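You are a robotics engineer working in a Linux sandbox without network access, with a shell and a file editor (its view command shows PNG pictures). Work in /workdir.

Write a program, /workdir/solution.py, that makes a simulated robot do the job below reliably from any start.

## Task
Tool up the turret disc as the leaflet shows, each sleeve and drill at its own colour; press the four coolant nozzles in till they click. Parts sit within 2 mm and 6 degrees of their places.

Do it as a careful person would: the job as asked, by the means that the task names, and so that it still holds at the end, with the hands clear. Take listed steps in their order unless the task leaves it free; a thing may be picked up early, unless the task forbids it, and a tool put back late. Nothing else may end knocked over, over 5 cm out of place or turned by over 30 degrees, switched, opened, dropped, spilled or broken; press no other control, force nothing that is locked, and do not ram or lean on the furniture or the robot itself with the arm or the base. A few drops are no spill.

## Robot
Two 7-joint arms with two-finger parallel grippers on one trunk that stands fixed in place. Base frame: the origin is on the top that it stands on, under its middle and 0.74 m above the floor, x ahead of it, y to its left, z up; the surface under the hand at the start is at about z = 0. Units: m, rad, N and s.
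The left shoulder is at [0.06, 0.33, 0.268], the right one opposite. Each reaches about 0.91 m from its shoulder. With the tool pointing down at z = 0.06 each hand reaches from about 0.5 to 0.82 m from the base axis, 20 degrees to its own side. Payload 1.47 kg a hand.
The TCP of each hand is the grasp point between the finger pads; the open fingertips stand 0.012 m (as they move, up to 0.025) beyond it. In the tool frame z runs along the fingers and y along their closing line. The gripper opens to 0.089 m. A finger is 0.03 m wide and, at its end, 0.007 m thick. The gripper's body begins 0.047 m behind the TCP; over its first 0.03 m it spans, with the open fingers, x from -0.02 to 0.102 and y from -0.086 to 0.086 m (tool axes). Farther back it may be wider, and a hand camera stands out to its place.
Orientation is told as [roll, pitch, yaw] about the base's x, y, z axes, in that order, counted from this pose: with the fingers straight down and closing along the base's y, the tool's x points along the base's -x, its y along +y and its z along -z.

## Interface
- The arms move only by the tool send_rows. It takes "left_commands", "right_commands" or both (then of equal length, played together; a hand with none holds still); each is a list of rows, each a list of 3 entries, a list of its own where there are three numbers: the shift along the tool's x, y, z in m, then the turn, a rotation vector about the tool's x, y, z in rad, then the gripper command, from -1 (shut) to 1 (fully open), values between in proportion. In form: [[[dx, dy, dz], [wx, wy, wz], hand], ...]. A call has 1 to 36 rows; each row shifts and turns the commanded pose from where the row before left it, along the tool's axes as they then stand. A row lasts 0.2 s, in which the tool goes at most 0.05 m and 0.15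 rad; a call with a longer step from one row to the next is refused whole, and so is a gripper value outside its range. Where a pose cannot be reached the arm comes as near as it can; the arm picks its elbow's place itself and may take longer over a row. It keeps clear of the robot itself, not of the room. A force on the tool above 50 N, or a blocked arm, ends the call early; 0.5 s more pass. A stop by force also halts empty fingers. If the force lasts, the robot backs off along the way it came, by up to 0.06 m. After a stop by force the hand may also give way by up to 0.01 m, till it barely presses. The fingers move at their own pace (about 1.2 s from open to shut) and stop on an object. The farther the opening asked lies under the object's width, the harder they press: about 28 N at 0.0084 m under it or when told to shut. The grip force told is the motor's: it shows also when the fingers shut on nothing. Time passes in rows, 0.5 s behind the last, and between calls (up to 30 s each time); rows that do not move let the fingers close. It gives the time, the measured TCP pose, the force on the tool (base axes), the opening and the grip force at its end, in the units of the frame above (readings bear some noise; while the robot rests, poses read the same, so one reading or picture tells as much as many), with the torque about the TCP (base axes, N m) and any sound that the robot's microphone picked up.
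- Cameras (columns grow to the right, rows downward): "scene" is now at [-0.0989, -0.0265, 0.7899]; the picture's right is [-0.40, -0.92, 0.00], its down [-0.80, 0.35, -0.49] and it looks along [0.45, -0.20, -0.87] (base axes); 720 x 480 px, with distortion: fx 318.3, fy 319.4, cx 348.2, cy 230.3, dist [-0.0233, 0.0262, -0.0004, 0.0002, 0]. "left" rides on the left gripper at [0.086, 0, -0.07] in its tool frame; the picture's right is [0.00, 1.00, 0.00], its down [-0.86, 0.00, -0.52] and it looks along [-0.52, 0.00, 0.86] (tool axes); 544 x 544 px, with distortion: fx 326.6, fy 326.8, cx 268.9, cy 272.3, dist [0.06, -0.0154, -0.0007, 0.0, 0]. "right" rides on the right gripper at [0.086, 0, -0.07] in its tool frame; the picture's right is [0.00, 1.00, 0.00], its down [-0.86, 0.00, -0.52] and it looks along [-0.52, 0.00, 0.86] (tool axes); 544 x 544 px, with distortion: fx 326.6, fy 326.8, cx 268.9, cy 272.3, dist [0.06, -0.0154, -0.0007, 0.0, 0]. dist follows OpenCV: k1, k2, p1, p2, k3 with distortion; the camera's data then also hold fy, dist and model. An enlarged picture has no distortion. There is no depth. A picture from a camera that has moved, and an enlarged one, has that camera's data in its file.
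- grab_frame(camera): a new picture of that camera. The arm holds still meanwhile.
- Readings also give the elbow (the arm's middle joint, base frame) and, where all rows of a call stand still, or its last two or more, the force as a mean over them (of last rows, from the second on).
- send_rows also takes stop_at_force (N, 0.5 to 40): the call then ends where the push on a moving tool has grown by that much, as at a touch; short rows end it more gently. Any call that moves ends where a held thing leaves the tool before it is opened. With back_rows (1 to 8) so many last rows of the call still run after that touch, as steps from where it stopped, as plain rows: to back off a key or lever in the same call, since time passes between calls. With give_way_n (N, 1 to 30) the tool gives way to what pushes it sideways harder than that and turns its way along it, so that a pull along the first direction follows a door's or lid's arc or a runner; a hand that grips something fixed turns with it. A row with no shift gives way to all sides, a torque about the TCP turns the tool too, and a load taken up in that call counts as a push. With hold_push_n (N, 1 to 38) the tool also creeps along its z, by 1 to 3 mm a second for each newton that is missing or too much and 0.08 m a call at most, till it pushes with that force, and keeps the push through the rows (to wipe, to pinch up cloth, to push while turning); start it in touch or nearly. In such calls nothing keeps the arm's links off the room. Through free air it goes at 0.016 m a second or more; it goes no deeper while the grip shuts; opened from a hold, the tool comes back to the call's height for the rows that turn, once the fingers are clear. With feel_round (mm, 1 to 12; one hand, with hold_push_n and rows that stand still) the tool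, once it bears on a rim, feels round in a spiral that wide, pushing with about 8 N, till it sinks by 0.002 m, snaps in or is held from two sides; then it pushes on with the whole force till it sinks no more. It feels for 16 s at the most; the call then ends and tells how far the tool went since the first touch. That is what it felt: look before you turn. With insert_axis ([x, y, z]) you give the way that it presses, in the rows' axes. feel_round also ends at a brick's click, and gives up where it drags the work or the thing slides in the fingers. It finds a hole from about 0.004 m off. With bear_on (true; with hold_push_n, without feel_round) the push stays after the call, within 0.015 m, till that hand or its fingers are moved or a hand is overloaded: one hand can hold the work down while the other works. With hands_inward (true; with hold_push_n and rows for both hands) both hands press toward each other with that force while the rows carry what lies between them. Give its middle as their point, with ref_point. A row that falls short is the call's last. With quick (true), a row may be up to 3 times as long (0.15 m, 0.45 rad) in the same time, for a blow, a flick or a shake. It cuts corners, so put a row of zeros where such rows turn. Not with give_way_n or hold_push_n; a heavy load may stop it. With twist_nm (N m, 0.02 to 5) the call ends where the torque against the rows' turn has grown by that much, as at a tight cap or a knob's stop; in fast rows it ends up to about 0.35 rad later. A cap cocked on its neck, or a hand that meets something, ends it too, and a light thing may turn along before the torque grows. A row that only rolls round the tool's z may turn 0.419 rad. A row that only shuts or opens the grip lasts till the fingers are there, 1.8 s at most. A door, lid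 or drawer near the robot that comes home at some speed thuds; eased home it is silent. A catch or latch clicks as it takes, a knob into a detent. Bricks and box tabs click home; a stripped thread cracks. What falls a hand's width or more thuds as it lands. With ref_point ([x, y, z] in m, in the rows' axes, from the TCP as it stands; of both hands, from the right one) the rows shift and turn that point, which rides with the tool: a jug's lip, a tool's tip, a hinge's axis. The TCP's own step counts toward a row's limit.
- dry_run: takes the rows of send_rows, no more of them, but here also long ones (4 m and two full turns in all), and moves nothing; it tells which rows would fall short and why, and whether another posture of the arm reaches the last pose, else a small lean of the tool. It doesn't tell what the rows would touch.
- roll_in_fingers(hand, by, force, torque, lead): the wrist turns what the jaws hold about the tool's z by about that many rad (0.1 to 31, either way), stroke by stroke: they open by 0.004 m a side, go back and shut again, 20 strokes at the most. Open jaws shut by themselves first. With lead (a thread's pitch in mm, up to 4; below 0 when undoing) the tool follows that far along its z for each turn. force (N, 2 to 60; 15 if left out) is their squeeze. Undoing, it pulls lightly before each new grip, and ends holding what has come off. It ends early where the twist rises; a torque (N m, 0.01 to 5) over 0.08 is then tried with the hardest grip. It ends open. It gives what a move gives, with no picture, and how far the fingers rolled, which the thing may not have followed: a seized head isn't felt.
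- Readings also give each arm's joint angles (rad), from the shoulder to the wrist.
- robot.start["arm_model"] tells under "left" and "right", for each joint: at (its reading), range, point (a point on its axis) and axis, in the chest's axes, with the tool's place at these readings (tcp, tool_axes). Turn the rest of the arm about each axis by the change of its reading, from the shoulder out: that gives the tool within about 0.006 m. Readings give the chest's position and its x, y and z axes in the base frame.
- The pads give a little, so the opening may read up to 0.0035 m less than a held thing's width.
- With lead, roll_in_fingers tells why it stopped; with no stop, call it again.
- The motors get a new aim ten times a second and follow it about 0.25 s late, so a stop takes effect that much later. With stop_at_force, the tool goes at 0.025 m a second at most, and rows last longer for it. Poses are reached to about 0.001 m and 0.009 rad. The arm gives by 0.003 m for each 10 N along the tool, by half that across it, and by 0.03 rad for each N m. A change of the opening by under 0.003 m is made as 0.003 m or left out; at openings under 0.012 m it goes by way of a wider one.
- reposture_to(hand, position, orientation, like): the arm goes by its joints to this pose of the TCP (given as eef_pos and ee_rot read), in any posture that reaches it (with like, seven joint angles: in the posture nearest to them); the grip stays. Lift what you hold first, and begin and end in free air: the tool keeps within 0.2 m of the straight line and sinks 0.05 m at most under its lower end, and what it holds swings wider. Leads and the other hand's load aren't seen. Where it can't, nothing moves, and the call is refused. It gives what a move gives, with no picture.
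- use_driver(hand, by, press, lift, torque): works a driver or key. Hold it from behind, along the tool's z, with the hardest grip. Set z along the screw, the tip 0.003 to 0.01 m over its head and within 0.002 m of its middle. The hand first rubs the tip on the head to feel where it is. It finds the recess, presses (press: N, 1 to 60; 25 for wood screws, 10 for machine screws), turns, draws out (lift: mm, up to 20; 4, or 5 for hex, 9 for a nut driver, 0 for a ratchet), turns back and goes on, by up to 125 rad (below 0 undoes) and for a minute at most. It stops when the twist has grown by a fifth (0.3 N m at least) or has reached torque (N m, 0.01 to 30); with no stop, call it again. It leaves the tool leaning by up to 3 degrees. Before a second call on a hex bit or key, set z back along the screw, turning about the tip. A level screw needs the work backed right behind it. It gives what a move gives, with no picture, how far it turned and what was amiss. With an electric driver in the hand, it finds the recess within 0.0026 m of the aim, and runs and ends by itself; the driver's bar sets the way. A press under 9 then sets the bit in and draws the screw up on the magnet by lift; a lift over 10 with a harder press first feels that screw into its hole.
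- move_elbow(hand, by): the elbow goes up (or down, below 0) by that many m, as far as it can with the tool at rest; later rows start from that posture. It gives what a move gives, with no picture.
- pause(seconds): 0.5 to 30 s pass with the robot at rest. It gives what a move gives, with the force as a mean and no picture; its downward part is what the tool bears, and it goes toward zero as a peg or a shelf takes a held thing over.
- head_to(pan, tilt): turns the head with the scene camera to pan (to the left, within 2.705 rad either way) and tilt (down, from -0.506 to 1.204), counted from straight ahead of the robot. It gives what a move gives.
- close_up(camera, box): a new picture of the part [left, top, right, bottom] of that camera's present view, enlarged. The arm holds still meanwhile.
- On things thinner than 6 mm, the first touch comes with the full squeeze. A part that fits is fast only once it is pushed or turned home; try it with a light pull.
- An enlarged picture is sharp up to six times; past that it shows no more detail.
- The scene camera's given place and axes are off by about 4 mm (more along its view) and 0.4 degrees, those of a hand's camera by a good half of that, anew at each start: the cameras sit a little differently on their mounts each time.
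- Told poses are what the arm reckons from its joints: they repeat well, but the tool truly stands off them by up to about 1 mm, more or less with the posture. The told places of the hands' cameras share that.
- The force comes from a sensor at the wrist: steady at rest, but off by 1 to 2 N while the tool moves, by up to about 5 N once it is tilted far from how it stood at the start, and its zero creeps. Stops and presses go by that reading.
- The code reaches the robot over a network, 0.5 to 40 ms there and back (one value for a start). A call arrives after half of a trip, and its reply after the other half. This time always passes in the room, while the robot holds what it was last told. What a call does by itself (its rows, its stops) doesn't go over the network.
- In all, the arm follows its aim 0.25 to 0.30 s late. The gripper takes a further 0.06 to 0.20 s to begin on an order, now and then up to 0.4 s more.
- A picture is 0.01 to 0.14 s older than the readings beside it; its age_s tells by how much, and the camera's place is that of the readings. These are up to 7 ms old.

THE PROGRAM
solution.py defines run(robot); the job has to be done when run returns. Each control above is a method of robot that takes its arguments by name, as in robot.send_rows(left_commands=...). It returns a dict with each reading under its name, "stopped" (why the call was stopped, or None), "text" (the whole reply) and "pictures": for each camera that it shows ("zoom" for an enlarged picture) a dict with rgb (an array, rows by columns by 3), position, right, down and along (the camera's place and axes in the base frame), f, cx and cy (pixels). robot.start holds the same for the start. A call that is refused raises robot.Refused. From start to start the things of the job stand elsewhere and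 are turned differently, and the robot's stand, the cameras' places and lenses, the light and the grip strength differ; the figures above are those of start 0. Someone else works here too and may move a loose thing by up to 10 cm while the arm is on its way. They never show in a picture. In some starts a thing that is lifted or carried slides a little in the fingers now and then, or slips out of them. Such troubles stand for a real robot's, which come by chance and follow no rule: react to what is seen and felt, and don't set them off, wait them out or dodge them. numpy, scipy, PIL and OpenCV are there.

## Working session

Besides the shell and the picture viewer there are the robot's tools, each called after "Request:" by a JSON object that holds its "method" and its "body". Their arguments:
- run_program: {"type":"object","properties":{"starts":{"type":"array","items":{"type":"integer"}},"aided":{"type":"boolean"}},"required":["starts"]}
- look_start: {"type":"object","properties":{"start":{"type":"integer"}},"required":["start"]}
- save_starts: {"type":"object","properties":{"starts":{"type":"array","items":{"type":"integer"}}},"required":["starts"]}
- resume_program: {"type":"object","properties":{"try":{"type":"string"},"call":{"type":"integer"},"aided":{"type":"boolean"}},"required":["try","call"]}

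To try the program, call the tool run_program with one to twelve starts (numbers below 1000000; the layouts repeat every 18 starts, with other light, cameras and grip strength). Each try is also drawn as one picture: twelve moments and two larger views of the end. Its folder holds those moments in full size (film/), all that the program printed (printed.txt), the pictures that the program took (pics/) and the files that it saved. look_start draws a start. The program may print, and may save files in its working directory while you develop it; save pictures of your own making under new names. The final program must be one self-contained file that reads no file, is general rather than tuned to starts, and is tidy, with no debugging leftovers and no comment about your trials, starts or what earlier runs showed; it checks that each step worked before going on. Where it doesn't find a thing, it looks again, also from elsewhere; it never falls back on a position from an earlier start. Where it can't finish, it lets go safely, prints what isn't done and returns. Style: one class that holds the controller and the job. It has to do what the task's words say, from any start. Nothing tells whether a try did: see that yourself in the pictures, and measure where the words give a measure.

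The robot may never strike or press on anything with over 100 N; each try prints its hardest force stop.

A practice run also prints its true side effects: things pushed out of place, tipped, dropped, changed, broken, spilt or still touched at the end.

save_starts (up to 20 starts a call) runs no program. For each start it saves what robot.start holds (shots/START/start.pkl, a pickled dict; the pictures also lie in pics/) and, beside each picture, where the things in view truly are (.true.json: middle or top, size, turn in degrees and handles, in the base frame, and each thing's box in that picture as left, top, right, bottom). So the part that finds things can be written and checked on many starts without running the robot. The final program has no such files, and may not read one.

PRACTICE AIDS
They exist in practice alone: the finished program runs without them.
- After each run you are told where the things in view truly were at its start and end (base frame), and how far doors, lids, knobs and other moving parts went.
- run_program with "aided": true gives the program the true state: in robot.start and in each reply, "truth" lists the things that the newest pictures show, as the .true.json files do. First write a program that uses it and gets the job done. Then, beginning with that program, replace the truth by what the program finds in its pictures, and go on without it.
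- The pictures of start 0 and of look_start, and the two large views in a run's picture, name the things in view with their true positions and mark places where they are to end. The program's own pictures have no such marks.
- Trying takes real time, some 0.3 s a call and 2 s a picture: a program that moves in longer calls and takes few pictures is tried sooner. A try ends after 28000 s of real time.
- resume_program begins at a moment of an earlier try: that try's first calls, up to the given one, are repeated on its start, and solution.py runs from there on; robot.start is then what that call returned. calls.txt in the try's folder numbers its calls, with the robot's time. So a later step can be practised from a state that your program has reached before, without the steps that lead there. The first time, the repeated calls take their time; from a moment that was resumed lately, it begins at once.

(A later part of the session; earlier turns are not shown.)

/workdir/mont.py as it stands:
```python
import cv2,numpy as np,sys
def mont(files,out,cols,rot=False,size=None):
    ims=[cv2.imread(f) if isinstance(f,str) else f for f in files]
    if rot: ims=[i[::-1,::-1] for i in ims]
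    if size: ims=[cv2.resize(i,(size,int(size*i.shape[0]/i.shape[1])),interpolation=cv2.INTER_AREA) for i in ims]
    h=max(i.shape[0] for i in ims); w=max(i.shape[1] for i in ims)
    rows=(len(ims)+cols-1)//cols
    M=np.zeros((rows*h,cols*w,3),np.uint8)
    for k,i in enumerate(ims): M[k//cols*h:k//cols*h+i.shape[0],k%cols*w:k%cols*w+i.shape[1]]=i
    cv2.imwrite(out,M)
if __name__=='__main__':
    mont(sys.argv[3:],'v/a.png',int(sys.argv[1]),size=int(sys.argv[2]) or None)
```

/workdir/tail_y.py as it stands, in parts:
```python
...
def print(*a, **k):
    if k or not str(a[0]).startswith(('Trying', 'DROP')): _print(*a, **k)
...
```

```bash
cd /workdir && sed -n 285,345p runs/040_start50/log.txt | cut -c1-170
```

```text
[379s c296 v50] shut 0.0386 [-1.3 -0.7  0.8] [-0.34 -0.17 -0.11 -2.01 -3.   -1.57]
[386s c300 v51] fit disc 542 0.76 [ 0.04  0.22 -0.16  0.38  0.39 -0.68]
[386s c301 v52] fit boring holder 337 0.87 [ -0.37   0.17  -0.06   0.66 -10.76   0.13]
[386s c301 v52] held 0.87 [  0.6   0.2   0.1  -0.6 -10.8  -0.1]
[392s c303 v52] lower stopped in row 16 (r [-0.6 -0.1 -3.3] [-0.09  0.06  0.14  0.65 -2.76  2.4 ]
[392s c303 v52] proud -0.1
[394s c306 v53] fit disc 863 0.77 [ 0.1   0.02 -0.64  0.46 -2.38  0.06]
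[394s c306 v53] fit boring holder 383 0.87 [-0.34  0.06  0.41  0.52 -0.5  -2.91]
[394s c306 v53] sits 0.87 [-0.3  0.1  0.4  0.5 -0.5 -2.9]
[394s c307 v53] ===== boring holder right to disc [ 0.78  0.41  0.08  4.19 -0.    0.  ] [ 0.66  0.29  0.11  4.83 -0.    0.  ] 0 0.039 0.0
[398s c310 v54] fit gold carrier 532 0.79 [-0.97 -0.1   0.27  0.19 -1.29 -1.81]
[398s c310 v54] fit boring holder 423 0.85 [-0.05 -0.    0.    0.    0.01  3.42]
[401s c312 v54] down None [-0.1  0.   0.2] [-0.08  0.03 -0.14 -2.    0.01  1.63]
[402s c313 v54] shut 0.0386 [-1.1 -0.5  1.3] [-0.13 -0.19  0.16 -2.    0.01  1.63]
[406s c317 v55] fit disc 229 0.65 [0.01 0.31 0.85 0.48 0.03 0.01]
[406s c318 v56] fit boring holder 320 0.74 [  0.05   0.16   2.68   0.17 -21.65  -1.67]
[406s c318 v56] held 0.74 [-0.4 -0.2 -2.7  0.3 21.6  1.6]
[411s c320 v56] lower stopped in row 13 (r [-1.3  0.5 -3.1] [ 1.23  0.49 -6.46  1.31 -1.65 -4.76]
[412s c321 v56] press [0.1 0.  0.1] [-2.   2.9  2.3] False
[413s c322 v56] press [-0.   0.1 -0.1] [-2.2  2.9  7.6] False
[414s c323 v56] press [-0.1  0.1 -0.2] [-1.  -1.  12.4] False
[415s c325 v57] fit boring holder 311 0.74 [ -0.04   0.05   0.01   1.27 -15.73  -3.05]
[415s c325 v57] held 0.74 [-0.4 -0.  -0.   1.3 15.7  3. ]
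[415s c325 v57] proud 6.9
[417s c327 v58] fit disc 226 0.67 [ 0.25 -0.22  0.18 -0.12  0.28 -0.89]
[417s c328 v59] fit boring holder 319 0.75 [ 0.09 -0.05 -0.04  0.55 15.21  1.13]
[417s c328 v59] held 0.75 [  0.4   0.1   0.    0.5 -15.2  -1.1]
[422s c330 v59] lower stopped in row 10 (r [-1.1  0.3 -2.7] [  0.75   0.19 -12.72  -3.05  -1.2    2.31]
[422s c331 v59] press [0.2 0.2 0. ] [0.4 2.3 4.3] False
[423s c332 v59] press [0.2 0.2 0. ] [-1.4  1.3  9.2] False
[424s c333 v59] press [ 0.1  0.2 -0.1] [-0.8  0.7 12.6] False
[425s c335 v60] fit boring holder 316 0.56 [ -0.04   0.08   5.05   0.63 -11.88 -18.66]
[425s c335 v60] fit boring holder 316 0.71 [  0.06   0.1    1.07   2.02  -9.69 -21.85]
[425s c335 v60] fit boring holder 315 0.7 [  0.07   0.12  -2.81   1.87 -12.03  -0.21]
[425s c335 v60] fit boring holder 321 0.32 [ -1.43   0.23  -3.59  -0.42  38.08 -17.55]
[425s c335 v60] fit boring holder 331 0.18 [  0.07   0.12  -2.61  -0.44 -58.09 -28.52]
[425s c335 v60] fit boring holder 309 0.13 [  1.4    0.     2.13  -0.07  33.88 -11.37]
[425s c335 v60] held 0.66 [-0.2 -0.  -5.1  1.7  9.7 21.9]
[425s c335 v60] proud 7.7
[428s c337 v61] fit disc 229 0.73 [ 0.53 -0.13  1.29 -0.35 -0.59 -1.25]
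[428s c338 v62] fit boring holder 318 0.74 [-0.29 -0.07  0.51  0.61 11.62 -6.31]
[428s c338 v62] held 0.74 [  0.1   0.1  -0.5   0.1 -11.6   6.4]
[433s c340 v62] lower stopped in row 14 (r [-0.3  0.3 -2.5] [ 0.68  0.09 -5.45  0.93 -1.38  2.11]
[434s c341 v62] press [-0. -0.  0.] [-0.7  2.2  4.4] False
[435s c342 v62] press [ 0.  -0.1  0. ] [-2.4  1.2  9.3] False
[436s c343 v62] press [-0. -0.  0.] [-1.2  0.1 12.6] False
[437s c345 v63] fit boring holder 317 0.71 [  0.08   0.02  -0.1    0.36 -27.34  10.58]
[437s c345 v63] held 0.71 [ -0.7   0.    0.1   1.4  27.3 -10.7]
[437s c345 v63] proud 5.6
[439s c346 v63] TROUBLE the boring holder does not go in
[441s c348 v63] ===== boring holder right to gold carrier [0.66 0.29 0.26 4.81 0.04 0.  ] [0.77 0.41 0.09 4.16 0.05 0.01] 1 0.039 0.0
[444s c351 v64] fit gold carrier 78 0.96 [-0.3   0.   -1.21  0.46 -0.4  -0.2 ]
[444s c352 v65] fit boring holder 317 0.77 [ -0.16  -0.08   0.49  -2.86  10.57 -50.81]
[444s c352 v65] held 0.77 [  0.2  -0.1  -0.5  -5.6 -10.   50.7]
[449s c354 v65] lower stopped in row 16 (r [-0.5 -0.2 -2.3] [ 0.16  0.53 -1.59 -0.56  7.64 -0.49]
[450s c355 v65] press [ 0.  -0.1  0. ] [0.4 2.2 4.2] False
[451s c356 v65] press [-0.1 -0.2 -0.1] [1.1 0.7 8.7] False
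[452s c357 v65] press [ 0.  -0.1 -0.2] [ 0.3  1.3 12.1] False
[453s c359 v66] fit boring holder 315 0.77 [  0.21   0.06  -0.32   0.92 -10.19 -10.26]
[453s c359 v66] held 0.77 [-0.1 -0.   0.3  1.4 10.1 10.3]
[453s c359 v66] proud 1.5
```

```bash
cd /workdir && sed -n 478,612p runs/040_start50/log.txt | grep -v "press" | cut -c1-170; echo; sed -n 365,445p runs/040_start53/log.txt | grep -v press | cut -c1-170
```

```text
[720s c555 v112] fit red drill 107 0.84 [ 0.12  0.01  0.    0.   -0.   -0.  ]
[723s c557 v112] down None [-0.7 -0.4  0.1] [-0.52 -0.2  -0.02  2.    4.    0.54]
[725s c558 v112] shut 0.0101 [-0.7 -0.4  0.1] [-0.52 -0.2  -0.02  2.    4.    0.54]
[731s c562 v113] fit disc 1164 0.7 [-0.14  0.79 -0.74  3.39 -1.06 -0.12]
[731s c563 v114] fit red drill 99 0.98 [  0.73   0.01  -1.07   2.29 -11.11   0.02]
[731s c563 v114] held 0.98 [ 0.  -0.2  1.1  8.5 -7.5 -0. ]
[736s c565 v114] lower stopped in row 16 (r [-1.1 -0.5  0.7] [ 0.35  0.24 -2.2  -1.73 -1.11  1.38]
[749s c579 v115] fit red drill 33 1.0 [-0.13  0.09 -0.32  0.03 -7.65  0.  ]
[749s c579 v115] held 1.0 [ 0.2  0.5  0.3  6.6 -3.9 -0. ]
[749s c579 v115] proud 1.7
[756s c584 v115] lower stopped in row 6 (ri [-0.7 -0.5  0.9] [ 0.27  0.36 -1.72  0.   -4.    1.69]
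[763s c591 v115] pushed False [ 0.08  0.31 -1.52  2.    2.    2.68]
[765s c594 v116] fit disc 1219 0.68 [ 0.03  0.19  0.42 -0.49 -2.35  0.25]
[765s c594 v116] fit red drill 99 0.9 [-0.25 -0.45  0.74  5.96 -5.81 -0.  ]
[765s c594 v116] sits 0.9 [-0.2 -0.4  2.3  6.  -5.8  0. ]
[770s c597 v116] lower stopped in row 6 (ri [-0.6 -0.5  0.6] [ 0.04  0.29 -1.4  -1.    2.    0.42]
[775s c602 v116] pushed False [ 0.26 -0.17 -1.3  -2.    2.    0.42]
[777s c605 v117] fit disc 1219 0.71 [-0.13 -0.11 -0.06  0.05 -2.02  1.91]
[777s c605 v117] fit red drill 98 0.92 [-0.24 -0.34  0.71  6.1  -4.77 -0.  ]
[777s c605 v117] sits 0.92 [-0.2 -0.3  2.   6.1 -4.8 -0. ]
[782s c608 v117] lower stopped in row 6 (ri [-0.7 -0.4  0.9] [ 0.24  0.42 -1.47  2.    2.    0.62]
[787s c613 v117] pushed False [ 0.02  0.47 -1.27 -0.    1.    0.62]
[789s c616 v118] fit disc 1223 0.68 [ 0.17  0.02 -0.45  1.03 -2.8   0.78]
[789s c616 v118] fit red drill 99 0.89 [-0.2  -0.39  0.92  5.52 -7.34 -0.  ]
[789s c616 v118] sits 0.89 [-0.2 -0.4  2.2  5.5 -7.3 -0. ]
[789s c616 v118] TROUBLE the red drill does not sit right
[791s c619 v119] respot orange carrier [-0.008  0.003  0.001  0.    -0.    -0.105]
[791s c620 v120] fit orange carrier 298 0.99 [-0.26  0.06 -0.35 -0.51  2.62 -0.17]
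[791s c621 v121] fit orange carrier 298 0.99 [  7.8   -2.1   -1.59  -0.6    2.12 105.02]
[804s c627 v123] fit red drill 97 0.84 [ 0.08  0.38  0.57 -0.84  0.08 -0.  ]
[804s c627 v123] fit red drill 97 0.92 [ 0.11 -0.16  0.31  0.03 -0.03 -0.  ]
[804s c628 v123] ===== red drill right to disc [0.2  0.23 0.15 4.62 0.   0.  ] [0.2  0.23 0.15 4.77 0.   0.  ] 0 0.01 0.0
[812s c633 v123] lower stopped in row 5 (ri [-0.8 -0.6  0.7] [-0.22  0.94 -1.81 -0.01 -2.   -5.02]
[825s c646 v123] pushed False [-0.21  0.84 -1.81 -2.01 -1.99 -5.02]
[827s c649 v124] fit disc 1189 0.69 [-0.47  0.05  0.58  1.31  0.76  0.2 ]
[827s c649 v124] fit red drill 98 0.81 [ 0.4  -0.02 -0.26 -0.66  6.98 -0.  ]
[827s c649 v124] sits 0.81 [ 0.4 -0.   1.6 -0.7  7.   0. ]
[832s c652 v124] lower stopped in row 6 (ri [-0.8 -0.5  0.8] [-0.28  0.15 -1.23 -0.   -2.   -4.51]
[837s c657 v124] pushed False [-0.38 -0.76 -1.33 -0.   -2.   -4.51]
[839s c660 v125] fit disc 1176 0.71 [ 0.37 -0.14 -0.11 -1.98  1.24  0.28]
[839s c660 v125] fit red drill 98 0.87 [ 0.39 -0.08  0.45  0.35  8.55 -0.  ]
[839s c660 v125] sits 0.87 [ 0.4 -0.1  1.8  0.4  8.6  0. ]
[844s c663 v125] lower stopped in row 6 (ri [-0.8 -0.4  0.9] [-0.01  0.54 -1.34  0.   -2.    3.59]
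[849s c668 v125] pushed False [-0.25 -0.09 -1.44  0.   -2.    3.59]
[851s c671 v126] fit disc 1182 0.72 [ 0.08  0.38 -0.26  0.05  0.4   1.97]
[851s c671 v126] fit red drill 98 0.93 [ 0.46 -0.09  0.7   2.49 10.12 -0.  ]
[851s c671 v126] sits 0.93 [ 0.4 -0.1  2.1  2.5 10.1  0. ]
[851s c671 v126] TROUBLE the red drill does not sit right
[853s c674 v127] respot orange carrier [-0.008  0.003  0.002  0.    -0.    -0.105]
[853s c675 v128] fit orange carrier 297 0.98 [-0.06  0.01  0.07 -0.53  2.45 -0.41]
[853s c676 v129] fit orange carrier 297 0.99 [  8.17  -1.99  -1.56  -0.5    2.74 104.83]
[866s c682 v131] fit red drill 97 0.79 [ 0.46  0.49  0.48  0.03  0.49 -0.  ]
[866s c682 v131] fit red drill 97 0.86 [ 0.11  0.    0.33  0.18  0.41 -0.  ]
[866s c683 v131] ===== red drill right to disc [ 0.2   0.23  0.15  4.29 -0.   -0.  ] [ 0.2   0.23  0.15  4.25 -0.    0.  ] 0 0.01 0.0
[874s c688 v131] lower stopped in row 5 (ri [-0.9 -0.2  0.8] [ 0.5   0.53 -1.71  3.01  2.99 -6.72]
[880s c694 v131] pushed False [ 0.19  0.08 -1.41  2.02  4.99 -6.72]
[882s c697 v132] fit disc 1156 0.72 [-0.27 -0.18  0.71 -1.53 -1.33  1.48]
[882s c697 v132] fit red drill 100 0.8 [-0.44  0.07 -0.04  1.17 -5.22 -0.  ]
[882s c697 v132] sits 0.8 [-0.4  0.1  1.4  1.2 -5.2  0. ]
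[887s c700 v132] lower stopped in row 6 (ri [-0.9 -0.3  0.6] [-0.11  0.15 -0.9   3.    4.    1.15]
[892s c705 v132] pushed False [-0.12 -0.36 -0.7   0.   -2.    1.16]
[894s c708 v133] fit disc 1162 0.72 [ 0.37 -0.07 -0.33  0.18 -1.69  1.55]
[894s c708 v133] fit red drill 100 0.85 [-0.45  0.16  0.78  1.81 -6.04 -0.  ]
[894s c708 v133] sits 0.85 [-0.4  0.2  1.5  1.8 -6.   0. ]
[894s c709 v133] ===== yellow drill right to disc [0.87 0.58 0.09 4.81 0.   0.  ] [0.66 0.29 0.16 4.84 0.   0.  ] 0 0.016 0.0
[899s c712 v134] fit block 398 0.89 [ 0.26  0.07 -0.45  0.63  0.48  0.13]
[899s c712 v134] fit yellow drill 145 0.9 [-0.01 -0.08  0.   -0.    0.   -0.  ]
[902s c714 v134] down None [-0.9 -0.4  0.3] [-0.63  0.48  0.37  2.    2.    0.67]
[904s c715 v134] shut 0.016 [-0.9 -0.2  0.4] [-0.63  0.48  0.27  2.    2.    0.67]
[909s c719 v135] fit disc 1219 0.68 [-0.03 -0.41  0.66  5.54 -2.53  1.27]
[909s c720 v136] fit yellow drill 170 0.95 [-0.34 -0.05  0.41  1.49 -4.77  0.01]
[909s c720 v136] held 0.95 [ 0.4  0.5 -0.4  3.4 -3.7  0. ]
[914s c722 v136] lower stopped in row 15 (r [-1.5 -0.7  0.4] [-0.19  0.49  1.02 -2.52  0.24  1.82]
[914s c722 v136] proud -1.0
[917s c725 v137] fit disc 1718 0.66 [-0.23  0.2  -0.03  7.27 -2.94  0.43]
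[917s c725 v137] fit yellow drill 135 0.92 [-0.55 -0.52 -0.69 -6.07  0.68 -0.  ]
[917s c725 v137] sits 0.92 [-0.6 -0.5 -0.7 -6.1  0.7 -0. ]
[917s c726 v137] ===== blue drill right to disc [ 0.8   0.61  0.1   4.89 -0.   -0.  ] [ 0.12  0.36  0.17  4.85 -0.    0.  ] 0 0.012 0.0
[922s c729 v138] fit block 236 0.89 [ 0.17 -0.15 -0.25 -0.81 -0.38 -0.6 ]
[922s c729 v138] fit blue drill 121 0.96 [-0.04  0.05  0.   -0.    0.   -0.  ]

[647s c490 v97] fit yellow drill 146 0.92 [-0.    0.02  0.   -0.    0.   -0.  ]
[651s c492 v97] down None [ 0.6 -0.2  0.5] [-0.01  0.29  0.15  1.    0.    3.77]
[652s c493 v97] shut 0.0161 [ 0.7 -0.1  0.5] [-0.01  0.29  0.15  1.    2.    3.77]
[658s c497 v98] fit disc 1167 0.78 [-0.59  0.67 -0.31  3.57 -2.9  -1.3 ]
[658s c498 v99] fit yellow drill 183 0.97 [  0.57  -0.13  -1.25   4.38 -11.22   0.  ]
[658s c498 v99] held 0.97 [ 0.4  0.1  1.3 11.2 -4.4  0. ]
[663s c500 v99] lower stopped in row 16 (r [ 0.6 -0.4  1.3] [ 0.99 -0.15 -1.22 -1.62  0.78  0.24]
[671s c509 v100] fit yellow drill 86 1.0 [  0.46   0.09  -0.88  -0.3  -12.24  -0.01]
[671s c509 v100] held 1.0 [-0.1  0.3  0.9 12.2  0.3 -0. ]
[671s c509 v100] proud 2.5
[678s c514 v100] lower stopped in row 6 (ri [ 0.5 -0.2  1.4] [ 0.25 -0.29 -1.26  0.    0.    2.59]
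[682s c519 v100] pushed False [-0.05  0.05 -1.26  0.    0.    2.59]
[684s c522 v101] fit disc 1270 0.73 [ 0.1  -0.19 -0.39  1.01  2.26 -0.3 ]
[684s c522 v101] fit yellow drill 139 0.94 [ 0.15 -0.67  1.24  3.81  2.71 -0.  ]
[684s c522 v101] sits 0.94 [ 0.1 -0.7  2.5  3.8  2.7  0. ]
[689s c525 v101] lower stopped in row 6 (ri [ 0.7 -0.2  0.9] [ 0.44 -0.09 -1.65  0.    0.    2.43]
[701s c537 v101] pushed False [ 0.1  -0.39 -1.55  0.    0.   -1.57]
[703s c540 v102] fit disc 1264 0.72 [ 0.09  0.06  0.05 -0.79  1.85 -0.36]
[703s c540 v102] fit yellow drill 137 0.97 [ 0.19 -0.66  0.8   3.48  0.66 -0.  ]
[703s c540 v102] sits 0.97 [ 0.2 -0.7  2.4  3.5  0.7 -0. ]
[708s c543 v102] lower stopped in row 7 (ri [ 0.6 -0.4  0.9] [ 0.86  0.2  -1.5  -2.    2.   -1.26]
[720s c555 v102] pushed False [-0.51 -0.88 -1.8  -2.    2.   -1.26]
[722s c558 v103] fit disc 1280 0.74 [ 0.03  0.25  0.58 -1.59  0.51  0.27]
[722s c558 v103] fit yellow drill 137 0.94 [ 0.11 -0.74  0.11  4.64  0.72 -0.  ]
[722s c558 v103] sits 0.94 [ 0.1 -0.7  1.9  4.6  0.7 -0. ]
[722s c558 v103] TROUBLE the yellow drill does not sit right
[727s c561 v104] respot gold carrier [-0.008  0.002  0.001 -0.     0.    -0.   ]
[727s c562 v105] fit gold carrier 320 0.95 [ 0.64 -0.03 -0.18  0.22  4.32 -1.74]
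[727s c563 v106] fit gold carrier 320 0.92 [ 8.57 -2.16 -0.97  0.28  3.59 -1.67]
[736s c569 v108] fit yellow drill 137 0.98 [ 0.34  0.3   0.31 -0.73 -0.5  -0.  ]
[736s c569 v108] fit yellow drill 137 0.97 [ 0.66 -0.09  0.47  0.53  0.42 -0.  ]
[736s c570 v108] ===== yellow drill right to disc [ 0.66  0.28  0.16  4.53 -0.    0.  ] [ 0.66  0.28  0.16  4.31 -0.    0.  ] 0 0.016 0.0
[743s c575 v108] lower stopped in row 5 (ri [1.1 0.  1.4] [ 0.25  0.51 -0.62 -2.    0.   -0.76]
[748s c580 v108] pushed False [-0.   -0.08 -1.02 -2.    0.   -0.76]
[751s c583 v109] fit disc 1729 0.68 [ 0.73  0.12  0.41  1.43 -4.78  0.29]
[751s c583 v109] fit yellow drill 135 0.95 [-0.44  0.37 -0.06 -1.41 -2.75 -0.  ]
[751s c583 v109] sits 0.95 [-0.4  0.4  1.  -1.4 -2.7  0. ]
[751s c584 v109] ===== blue drill right to disc [ 0.83  0.66  0.1   4.7  -0.    0.  ] [ 0.12  0.36  0.17  4.85 -0.    0.  ] 0 0.012 0.0
[755s c587 v110] fit block 238 0.95 [-0.6  -0.42 -1.3  -1.03 -0.    1.18]
[755s c587 v110] fit blue drill 121 0.93 [ 0.04  0.1   0.    0.   -0.   -0.  ]
[759s c589 v110] down None [0.6 0.1 0.7] [ 0.23  0.04  0.37 -1.   -0.    1.34]
[760s c590 v110] shut 0.012 [0.5 0.2 1. ] [ 0.16  0.11 -0.83 -1.   -0.    1.34]
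[767s c594 v111] fit disc 1107 0.82 [ 0.22  0.19 -0.2   4.68  0.1  -0.98]
[767s c595 v112] fit blue drill 173 0.88 [ 0.49 -0.1   0.33  0.36 -5.22  0.  ]
```

```bash
cd /workdir && awk '$1>=564 && $1<=592 || $1>=698 && $1<=706' runs/040_start50/replies.txt | cut -c1-190; echo; sed -n 484,512p runs/040_start50/log.txt | grep press | cut -c1-100; cat show.py
```

```text
564 send_rows right {'right_commands': 3} 732.7 [0.2848, -0.2871, 0.1973] [0.003, 0.012, -1.313] F [-0.7, -0.5, -0.5] w 0.0101 27.8 j [0.286, -0.897, -0.098, 2.826, -0.068, 1.21, -1.58] None
565 send_rows right {'right_commands': 16, 'stop_at_force': 6} 736.4 [0.2858, -0.2862, 0.154] [0.002, 0.014, -1.314] F [-1.1, -0.5, 0.7] w 0.0101 27.9 j [0.286, -0.84, -0.11, 2.925, -0.079, 
566 send_rows right {'right_commands': 2} 737.4 [0.2855, -0.2865, 0.154] [0.007, 0.014, -1.244] F [-0.7, 1.0, 3.8] w 0.0101 27.9 j [0.3, -0.846, -0.129, 2.929, -0.093, 1.052, -1.635] None []
567 send_rows right {'right_commands': 2} 738.3 [0.2857, -0.2864, 0.154] [0.005, 0.018, -1.384] F [-2.6, 0.6, 8.1] w 0.0101 28.3 j [0.272, -0.845, -0.101, 2.93, -0.066, 1.049, -1.52] None []
568 send_rows right {'right_commands': 2} 739.2 [0.2855, -0.2861, 0.1539] [0.009, 0.016, -1.246] F [-1.6, -1.2, 11.6] w 0.0101 27.6 j [0.304, -0.846, -0.131, 2.929, -0.094, 1.051, -1.632] No
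569 send_rows right {'right_commands': 2} 740.2 [0.2854, -0.2861, 0.1538] [0.01, 0.016, -1.379] F [-0.7, 0.4, 14.0] w 0.0101 27.7 j [0.276, -0.85, -0.101, 2.934, -0.07, 1.047, -1.52] None []
570 send_rows right {'right_commands': 2} 741.1 [0.2856, -0.2863, 0.1538] [0.01, 0.017, -1.243] F [-2.9, 1.3, 16.7] w 0.0101 28.2 j [0.305, -0.85, -0.136, 2.932, -0.096, 1.049, -1.637] None 
571 send_rows right {'right_commands': 2} 742.1 [0.2854, -0.2863, 0.1537] [0.009, 0.016, -1.379] F [0.0, -0.1, 12.3] w 0.0101 27.4 j [0.278, -0.85, -0.103, 2.934, -0.072, 1.047, -1.518] None
572 send_rows right {'right_commands': 2} 743.0 [0.2853, -0.2862, 0.1537] [0.014, 0.014, -1.248] F [-2.0, 0.5, 16.8] w 0.0101 28.2 j [0.305, -0.855, -0.133, 2.936, -0.099, 1.047, -1.627] Non
573 send_rows right {'right_commands': 2} 744.0 [0.2849, -0.2859, 0.1534] [0.014, 0.01, -1.384] F [-0.3, -2.2, 12.5] w 0.0101 28.1 j [0.278, -0.857, -0.099, 2.939, -0.075, 1.045, -1.508] Non
574 send_rows right {'right_commands': 2} 744.9 [0.2853, -0.286, 0.1534] [0.012, 0.016, -1.248] F [-1.4, 0.3, 16.5] w 0.0101 28.1 j [0.309, -0.853, -0.136, 2.934, -0.099, 1.047, -1.625] None
575 send_rows right {'right_commands': 2} 745.8 [0.2853, -0.2863, 0.1533] [0.009, 0.016, -1.384] F [-1.5, -0.9, 13.3] w 0.0101 28.1 j [0.279, -0.85, -0.108, 2.934, -0.075, 1.047, -1.513] Non
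576 send_rows right {'right_commands': 2} 746.8 [0.2851, -0.2862, 0.1533] [0.012, 0.016, -1.244] F [-0.8, -0.1, 14.7] w 0.0101 28.3 j [0.311, -0.855, -0.141, 2.934, -0.103, 1.049, -1.628] No
577 send_rows right {'right_commands': 2} 747.7 [0.285, -0.2864, 0.1532] [0.012, 0.018, -1.384] F [-0.2, -0.1, 14.2] w 0.0101 28.0 j [0.281, -0.857, -0.112, 2.937, -0.079, 1.045, -1.511] Non
578 send_rows right {'right_commands': 3} 748.9 [0.2856, -0.286, 0.1532] [0.007, 0.014, -1.314] F [-0.6, -0.4, 0.2] w 0.0101 27.8 j [0.298, -0.846, -0.126, 2.93, -0.091, 1.049, -1.566] None 
580 send_rows right {'right_commands': 1} 750.1 [0.2856, -0.2861, 0.1532] [0.007, 0.016, -1.316] F [-0.5, -0.4, 0.1] w 0.0218 0.1 j [0.298, -0.846, -0.126, 2.93, -0.091, 1.049, -1.567] None 
581 send_rows right {'right_commands': 5} 751.6 [0.2857, -0.2857, 0.23] [0.009, 0.016, -1.314] F [-0.6, -0.5, 0.0] w 0.0218 0.1 j [0.295, -0.913, -0.093, 2.738, -0.059, 1.306, -1.573] None [
582 send_rows right {'right_commands': 3} 752.8 [0.2856, -0.2854, 0.1975] [0.0, -0.003, -1.314] F [-0.7, -0.3, -0.1] w 0.0218 0.0 j [0.295, -0.89, -0.086, 2.82, -0.073, 1.21, -1.559] None []
583 send_rows right {'right_commands': 1} 754.1 [0.2856, -0.2854, 0.1976] [0.0, -0.003, -1.316] F [-0.6, -0.3, -0.1] w 0.0 21.8 j [0.295, -0.89, -0.086, 2.82, -0.075, 1.21, -1.559] None []
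584 send_rows right {'right_commands': 7, 'stop_at_force': 3} 755.9 [0.2856, -0.2848, 0.188] [0.0, -0.004, -1.315] F [-0.7, -0.5, 0.9] w 0.0 22.2 j [0.295, -0.881, -0.087, 2.845, -0.077, 1.1
585 send_rows right {'right_commands': 2} 756.8 [0.2853, -0.2851, 0.1878] [0.0, 0.002, -1.314] F [-0.8, -0.5, 3.5] w 0.0 22.1 j [0.295, -0.881, -0.091, 2.845, -0.075, 1.178, -1.56] None []
586 send_rows right {'right_commands': 2} 757.7 [0.2854, -0.2847, 0.1877] [0.002, 0.002, -1.316] F [-0.8, -0.7, 7.0] w 0.0 22.4 j [0.297, -0.885, -0.091, 2.847, -0.075, 1.175, -1.559] None [
587 send_rows right {'right_commands': 2} 758.7 [0.2846, -0.2851, 0.1875] [0.005, 0.002, -1.316] F [-0.7, -0.7, 10.3] w 0.0 22.8 j [0.295, -0.892, -0.091, 2.852, -0.075, 1.175, -1.56] None [
588 send_rows right {'right_commands': 2} 759.6 [0.2853, -0.2845, 0.1875] [0.008, 0.002, -1.316] F [-0.7, -0.8, 13.5] w 0.0 22.4 j [0.295, -0.892, -0.091, 2.852, -0.075, 1.171, -1.559] None 
589 send_rows right {'right_commands': 2} 760.6 [0.2852, -0.2854, 0.1873] [0.012, 0.002, -1.316] F [-0.7, -0.6, 16.7] w 0.0 22.2 j [0.295, -0.897, -0.093, 2.857, -0.077, 1.169, -1.56] None [
590 send_rows right {'right_commands': 2} 761.5 [0.2857, -0.2851, 0.1872] [0.017, 0.002, -1.316] F [-1.1, -0.2, 21.7] w 0.0 21.9 j [0.295, -0.901, -0.093, 2.859, -0.077, 1.164, -1.56] None [
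591 send_rows right {'right_commands': 4} 762.8 [0.2856, -0.285, 0.1878] [-0.002, 0.002, -1.316] F [-0.9, -0.6, 2.5] w 0.0 21.6 j [0.297, -0.878, -0.093, 2.843, -0.075, 1.178, -1.56] None []
592 send_rows right {'right_commands': 2} 763.8 [0.285, -0.2851, 0.1971] [-0.003, 0.002, -1.314] F [-1.0, -0.4, -0.1] w 0.0 21.9 j [0.298, -0.887, -0.093, 2.82, -0.073, 1.21, -1.56] None []
698 send_rows right {'right_commands': 3} 883.6 [0.2852, -0.2847, 0.1979] [-0.003, 0.004, -1.797] F [-0.9, -0.4, 0.0] w 0.0218 0.0 j [0.382, -0.897, -0.168, 2.817, -0.133, 1.218, -1.019] Non
699 send_rows right {'right_commands': 1} 884.9 [0.2852, -0.2846, 0.1979] [-0.003, 0.004, -1.797] F [-0.9, -0.5, 0.0] w 0.0 22.9 j [0.382, -0.897, -0.168, 2.817, -0.133, 1.218, -1.019] None 
700 send_rows right {'right_commands': 6, 'stop_at_force': 3} 886.6 [0.2851, -0.2852, 0.188] [-0.003, 0.004, -1.797] F [-0.9, -0.3, 0.6] w 0.0 22.6 j [0.38, -0.888, -0.173, 2.843, -0.138, 1.
701 send_rows right {'right_commands': 2} 887.5 [0.2844, -0.2856, 0.1876] [-0.002, 0.005, -1.797] F [-0.8, -0.4, 3.6] w 0.0 22.2 j [0.379, -0.897, -0.173, 2.847, -0.14, 1.185, -1.021] None [
702 send_rows right {'right_commands': 2} 888.5 [0.2849, -0.2855, 0.1875] [0.005, 0.002, -1.798] F [-0.9, -0.2, 7.1] w 0.0 22.1 j [0.379, -0.897, -0.168, 2.848, -0.141, 1.182, -1.018] None [
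703 send_rows right {'right_commands': 2} 889.4 [0.2848, -0.2852, 0.1874] [0.007, 0.002, -1.798] F [-0.9, -0.3, 10.5] w 0.0 22.2 j [0.379, -0.901, -0.166, 2.852, -0.141, 1.18, -1.016] None [
704 send_rows right {'right_commands': 2} 890.3 [0.2846, -0.2851, 0.1873] [0.01, 0.003, -1.797] F [-0.8, -0.5, 14.0] w 0.0 21.9 j [0.379, -0.906, -0.164, 2.854, -0.141, 1.18, -1.016] None []
705 send_rows right {'right_commands': 3} 891.5 [0.2846, -0.2851, 0.1878] [0.0, -0.002, -1.797] F [-1.0, -0.5, 1.1] w 0.0 22.7 j [0.38, -0.892, -0.166, 2.845, -0.14, 1.187, -1.016] None []
706 send_rows right {'right_commands': 2} 892.4 [0.2847, -0.2855, 0.198] [0.0, -0.002, -1.796] F [-0.9, -0.4, 0.0] w 0.0 22.7 j [0.382, -0.901, -0.162, 2.819, -0.136, 1.22, -1.018] None []

[737s c566 v114] press [-0.1 -0.2  0. ] [0.4 1.5 3.1] False
[738s c567 v114] press [0.2 0.1 0. ] [-1.5  1.1  7.4] False
[739s c568 v114] press [ 0.   0.4 -0.1] [-0.5 -0.7 10.9] False
[740s c569 v114] press [ 0.2  0.4 -0.2] [ 0.4  0.9 13.3] False
[741s c570 v114] press [ 0.2  0.3 -0.2] [-1.8  1.8 16. ] False
[742s c571 v114] press [ 0.2  0.1 -0.3] [ 1.1  0.4 11.6] False
[743s c572 v114] press [ 0.2  0.3 -0.3] [-0.9  1.  16.1] False
[744s c573 v114] press [ 0.1  0.2 -0.6] [ 0.8 -1.7 11.8] False
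[745s c574 v114] press [ 0.   0.5 -0.6] [-0.3  0.8 15.8] False
[746s c575 v114] press [ 0.1  0.1 -0.7] [-0.4 -0.4 12.6] False
[747s c576 v114] press [-0.2  0.3 -0.7] [ 0.3  0.4 14. ] False
[748s c577 v114] press [-0.1  0.2 -0.8] [ 0.9  0.4 13.5] False
[757s c585 v115] press [-0.3 -0.3 -0.2] [-0.1  0.   2.6] False
[758s c586 v115] press [-0.2  0.1 -0.3] [-0.1 -0.2  6.1] False
[759s c587 v115] press [-1.  -0.3 -0.5] [ 0.  -0.2  9.4] False
[760s c588 v115] press [-0.3  0.3 -0.5] [ 0.  -0.3 12.6] False
[761s c589 v115] press [-0.4 -0.6 -0.7] [ 0.  -0.1 15.8] False
[762s c590 v115] press [ 0.1 -0.3 -0.8] [-0.4  0.3 20.8] False
[771s c598 v116] press [-0.4 -0.2 -0.2] [0.1 0.  2.9] False
"""python3 show.py RUN N[_k] ... : draws the fitted edges on the saved views -> v/a.png"""
import sys, pickle, glob, cv2, numpy as np, importlib
import job
from job import *
from mont import mont
class J(TurretJob):
    def __init__(s):
        s.shapes={**part_shapes(), **fixture_shapes()}; s.fixtures={}; s.parts=[]; s.held=None; s.verbose=True
    def note(s,*w):
        if s.verbose: print(*w)
def load(run,tag):
    d=glob.glob(f'runs/{run}*')[0] if not run.startswith('runs') else run
    n,_,k=tag.partition('_'); 
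    if k=='': k=sorted(glob.glob(f'{d}/fits/{int(n):03d}_*.pkl'))[-1][-5]
    st=pickle.load(open(f'{d}/fits/{int(n):03d}_{k}.pkl','rb'))
    j=J(); view=Record(**st['view']); view.rgb=cv2.imread(f'{d}/fits/{int(n):03d}.jpg')[:,:,::-1].astype(np.float32)
    view.image=cv2.GaussianBlur(view.rgb,(0,0),0.7)*(120/max(np.percentile(view.rgb,75),20))
    j.parts=[Record(name=nm,shape=j.shapes[nm],pose=p,on=None) for nm,p in st['things']]
    things=[j.parts[i] for i in st['idx']]
    return j,view,things,st
def draw(j,view,things,scale=1.5,dots=True):
    im=cv2.resize(np.clip(view.rgb[:,:,::-1]*min(2.0,170/np.percentile(view.rgb,85)),0,255).astype(np.uint8),None,fx=scale,fy=scale,interpolation=cv2.INTER_CUBIC)
    if dots:
        e=j.edges_in(view,things)
        for u,v in (project(view,e[:,:3])+0.5)*scale-0.5:
            cv2.circle(im,(int(u*16),int(v*16)),14,(255,0,255),-1,cv2.LINE_AA,4)
    return im
if __name__=='__main__':
    args=sys.argv[2:]; scale=1.4 if len(args)<=2 else 1.0
    ims=[]
    for tag in args:
        raw=tag.endswith('r'); tag=tag.rstrip('r')
        j,view,things,st=load(sys.argv[1],tag)
        for t,p in zip(things,st['after']): t.pose=p
        im=draw(j,view,things,scale,not raw); cv2.putText(im,f"{tag} {things[0].name} {st['r']:.2f}",(5,18),0,0.55,(0,255,255),1,cv2.LINE_AA); ims.append(im)
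    mont(ims,'v/a.png',min(len(ims),2 if len(ims) in (2,4) else 3))
```

```bash
cd /workdir && cat > st_push.py <<'E'
import re,glob,sys,numpy as np
nom={'nozzle':0.078+0.026,'stopper':0.084,'boring holder':0.106,'sleeve':0.116,'holder':0.0957,'red drill':0.164,'green drill':0.192,'yellow drill':0.174,'blue drill':0.184}
def tip(o): return np.sqrt(0.055**2-(o/2-0.009)**2)-0.03
res={}
for a in sys.argv[1:]:
  for d in sorted(glob.glob(f'runs/{a}*')):
    rep={}
    for l in open(d+'/replies.txt'):
        m=re.match(r'(\d+) \w+ \w+ \{.*?\} [\d.]+ \[(.*?)\]',l)
        if m: rep[int(m[1])]=[float(x) for x in m[2].split(',')]
    name=None
    for l in open(d+'/log.txt'):
        m=re.match(r'\[(\d+)s c(\d+) v(\d+)\] (.*)',l)
        if not m: continue
        x=m[4]
        if x.startswith('====='): name=re.match(r'===== (.*) (left|right)',x)[1]; pushed=None
        if x.startswith('pushed'):
            k=name if name in nom else name.split()[-1]
            v=-float(x.split('[')[1].split()[2])
            pushed=(round((rep[int(m[2])][2]-nom[k]-tip(0.022 if k=='boring holder' else 0))*1000,1),v)
        if x.startswith('sits') and pushed:
            res.setdefault(k,[]).append((*pushed,float(x.split('[')[1].split()[2]))); pushed=None
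for k,v in res.items():
    v=np.array(v); print(k,len(v),'abs',v[:,0].min(),np.median(v[:,0]),v[:,0].max(),'rel',v[:,1].min(),np.median(v[:,1]),v[:,1].max(),'sight',v[:,2].min(),np.median(v[:,2]),v[:,2].max())
E
python3 st_push.py 034 040
```

```text
nozzle 95 abs -0.9 0.1 1.2 rel -0.66 0.11 1.19 sight -0.7 0.6 2.8
red drill 18 abs -1.0 -0.35 0.2 rel -0.62 0.77 1.81 sight 0.7 1.5 2.3
green drill 27 abs -0.9 -0.2 0.4 rel -0.28 0.62 1.39 sight 0.8 2.5 3.5
sleeve 12 abs -0.5 -0.1 0.2 rel -0.34 0.385 1.69 sight -0.3 0.6499999999999999 1.1
yellow drill 9 abs -0.4 -0.1 0.4 rel -0.13 1.01 1.8 sight 1.0 1.9 2.5
blue drill 3 abs -0.4 -0.2 -0.2 rel 0.24 0.35 1.43 sight 0.7 1.1 1.6
holder 4 abs -1.7 -1.7 -1.6 rel -1.84 -1.42 -1.28 sight -2.7 -1.45 -0.9
boring holder 2 abs -0.4 -0.35 -0.3 rel -1.23 -1.0 -0.77 sight -1.3 -1.0 -0.7
stopper 1 abs 0.5 0.5 0.5 rel 0.77 0.77 0.77 sight 0.1 0.1 0.1
```

```bash
cd /workdir && cat > st_sits.py <<'E'
import re,glob,sys,numpy as np
res={}
for a in sys.argv[1:]:
  for d in sorted(glob.glob(f'runs/{a}*')):
    name=None
    for l in open(d+'/log.txt'):
        m=re.match(r'\[(\d+)s c(\d+) v(\d+)\] (.*)',l)
        if not m: continue
        x=m[4]
        if x.startswith('====='): name=re.match(r'===== (.*) (left|right)',x)[1]; first=set()
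        for k in ('sits','held'):
          if x.startswith(k) and k not in first:
            first.add(k); res.setdefault((k,name),[]).append([float(x.split()[1])]+[float(t) for t in x.split('[')[1].strip(']').split()])
np.set_printoptions(suppress=True,precision=1,linewidth=200)
for k,v in sorted(res.items()):
    v=np.array(v); print(*k,len(v),'agree',v[:,0].min(),np.median(v[:,0]),'z',np.percentile(v[:,3],[0,10,50,90,100]),'tilt',np.percentile(np.hypot(v[:,4],v[:,5]),[50,100]),'yaw',np.percentile(v[:,6],[0,50,100]))
E
python3 st_sits.py 034 040
```

```text
held black holder 23 agree 0.64 0.73 z [-1.4 -0.9 -0.5 -0.   0.1] tilt [ 8.7 22.9] yaw [-5.1 -1.2  2.9]
held blue drill 23 agree 0.75 0.93 z [-2.  -1.  -0.2  1.   2. ] tilt [3.9 9.6] yaw [0. 0. 0.]
held blue sleeve 24 agree 0.75 0.91 z [-1.6 -0.7  0.   0.4  0.4] tilt [2.4 7.7] yaw [0.  0.  0.2]
held boring holder 94 agree 0.71 0.855 z [-5.3 -1.6  0.1  0.6  1.5] tilt [ 4.2 91.6] yaw [-53.2  -0.5  50.7]
held gold holder 23 agree 0.71 0.77 z [-4.5 -1.3 -0.4 -0.   0.6] tilt [ 7.1 20.3] yaw [-4.1 -0.3  3. ]
held green drill 23 agree 0.8 0.94 z [0.9 1.3 2.1 2.8 4.2] tilt [10.1 21.2] yaw [-0.1  0.   0. ]
held green sleeve 23 agree 0.86 0.92 z [-0.7 -0.1  0.3  0.6  0.7] tilt [1.7 6.1] yaw [0. 0. 0.]
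held nozzle 95 agree 0.32 0.76 z [-1.7  0.   0.3  0.6  1. ] tilt [ 3.5 10.4] yaw [0. 0. 0.]
held red drill 23 agree 0.91 0.98 z [-1.2  0.   0.8  1.5  1.6] tilt [ 9.6 33.6] yaw [0. 0. 0.]
held red sleeve 23 agree 0.86 0.91 z [-0.3 -0.2 -0.1  0.1  0.3] tilt [1.7 3.5] yaw [0. 0. 0.]
held silver holder 23 agree 0.61 0.7 z [-9.9 -2.4  0.   0.5  0.9] tilt [ 9.4 67.1] yaw [-5.4 -0.6  4.3]
held stopper 23 agree 0.76 0.82 z [0.  0.3 0.4 0.9 1.5] tilt [1.5 6.4] yaw [0. 0. 0.]
held yellow drill 23 agree 0.81 0.98 z [-2.3 -0.4  0.4  1.   1.3] tilt [ 6.4 16.1] yaw [0. 0. 0.]
held yellow sleeve 23 agree 0.85 0.94 z [-1.1 -0.6  0.3  0.6  0.6] tilt [2.4 8.9] yaw [0. 0. 0.]
sits black holder 23 agree 0.81 0.85 z [-2.7 -1.8 -1.4 -1.  -0.2] tilt [ 7.2 13.7] yaw [-7.9  0.5  6.8]
sits blue drill 23 agree 0.75 0.84 z [-1.6 -1.5 -0.9  0.7  1.5] tilt [3.6 8.1] yaw [0. 0. 0.]
sits blue sleeve 23 agree 0.8 0.87 z [-0.3 -0.2  0.3  0.9  1. ] tilt [2.1 5.9] yaw [0. 0. 0.]
sits boring holder 92 agree 0.75 0.86 z [-1.3 -0.6 -0.1  0.5  1.2] tilt [4.3 9.4] yaw [-28.4   1.   18.6]
sits gold holder 23 agree 0.76 0.85 z [-1.  -0.9 -0.6 -0.2  0.2] tilt [ 5.8 12.4] yaw [-5.6 -0.2  7.8]
sits green drill 23 agree 0.8 0.91 z [1.4 1.5 2.6 3.2 3.7] tilt [ 7.8 12.5] yaw [0. 0. 0.]
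sits green sleeve 23 agree 0.81 0.88 z [-0.5 -0.2  0.3  0.6  0.8] tilt [2.3 7.5] yaw [0. 0. 0.]
sits nozzle 95 agree 0.71 0.87 z [-0.7  0.2  0.6  1.4  2.8] tilt [ 8.  46.8] yaw [0.  0.  0.2]
sits red drill 25 agree 0.74 0.85 z [-0.3  0.4  1.   1.9  2.3] tilt [ 5.3 10. ] yaw [0. 0. 0.]
sits red sleeve 23 agree 0.81 0.85 z [-0.4 -0.2  0.4  0.8  0.9] tilt [2.8 7.6] yaw [0. 0. 0.]
sits silver holder 23 agree 0.67 0.77 z [-1.9 -0.7 -0.4  0.1  0.3] tilt [12.6 16.8] yaw [-9.2 -1.9  4.5]
sits stopper 23 agree 0.81 0.88 z [-0.1  0.   0.2  0.7  2.4] tilt [3.5 9.6] yaw [0. 0. 0.]
sits yellow drill 24 agree 0.78 0.94 z [-0.8 -0.1  0.9  1.9  2.5] tilt [3.  9.5] yaw [0. 0. 0.]
sits yellow sleeve 23 agree 0.77 0.88 z [-1.  -0.2  0.5  0.8  1.3] tilt [2.3 4.9] yaw [0. 0. 0.]
```

```bash
cd /workdir && grep -n "drill" runs/040_start43/log.txt | cut -c1-110 | tail -22
```

```text
336:[572s c439 v82] ===== red drill right to disc [ 1.2   0.47  0.08  2.23 -0.    0.  ] [ 0.19  0.23  0.15  2.
338:[578s c442 v83] fit red drill 107 0.88 [-0.1  -0.09  0.    0.   -0.   -0.  ]
342:[589s c450 v85] fit red drill 98 0.98 [  0.84  -0.02  -1.47   0.29 -12.84  -0.  ]
352:[603s c461 v86] fit red drill 32 1.0 [ -0.14   0.05   0.02   0.01 -11.74   0.  ]
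362:[617s c474 v87] fit red drill 99 0.86 [ 0.14 -0.38  1.37  7.26  1.6  -0.  ]
364:[617s c475 v87] ===== yellow drill right to disc [ 1.11  0.5   0.09  2.32 -0.    0.  ] [ 0.66  0.28  0.16 
366:[622s c478 v88] fit yellow drill 145 0.93 [-0.03  0.03  0.   -0.    0.   -0.  ]
370:[632s c486 v90] fit yellow drill 176 0.82 [-0.02 -0.25 -0.03  2.97 -5.37  0.01]
375:[641s c491 v91] fit yellow drill 136 0.94 [ 0.1  -0.62  0.15 -4.65  1.73 -0.  ]
377:[641s c492 v91] ===== blue drill right to disc [ 1.03  0.54  0.1   2.39  0.   -0.  ] [0.13 0.36 0.17 2.23 
379:[645s c495 v92] fit blue drill 120 0.9 [-0.07 -0.11  0.   -0.   -0.   -0.  ]
383:[657s c503 v94] fit blue drill 165 0.84 [ 0.14 -0.15 -0.79  1.56 -5.66  0.  ]
388:[665s c508 v95] fit blue drill 109 0.76 [ 0.1  -0.41 -1.45 -5.81  3.19 -0.  ]
390:[665s c509 v95] ===== green drill right to disc [ 1.3   0.43  0.11  2.13 -0.   -0.  ] [ 0.46  0.4   0.18  
392:[670s c512 v96] fit green drill 132 0.89 [-0.    0.05  0.    0.    0.   -0.  ]
396:[682s c520 v98] fit green drill 211 0.94 [ 0.73  0.01 -2.06 -0.78 -8.32 -0.  ]
406:[696s c531 v99] fit green drill 121 0.94 [ 0.7  -0.01 -0.91  0.08 -9.73  0.  ]
416:[710s c544 v100] fit green drill 126 0.91 [-0.06 -0.51  1.66 11.87 -3.81 -0.  ]
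```

```bash
cd /workdir && python3 show.py 040_start43 96 98 100 96r 98r 100r
```

```text
(no output)
```

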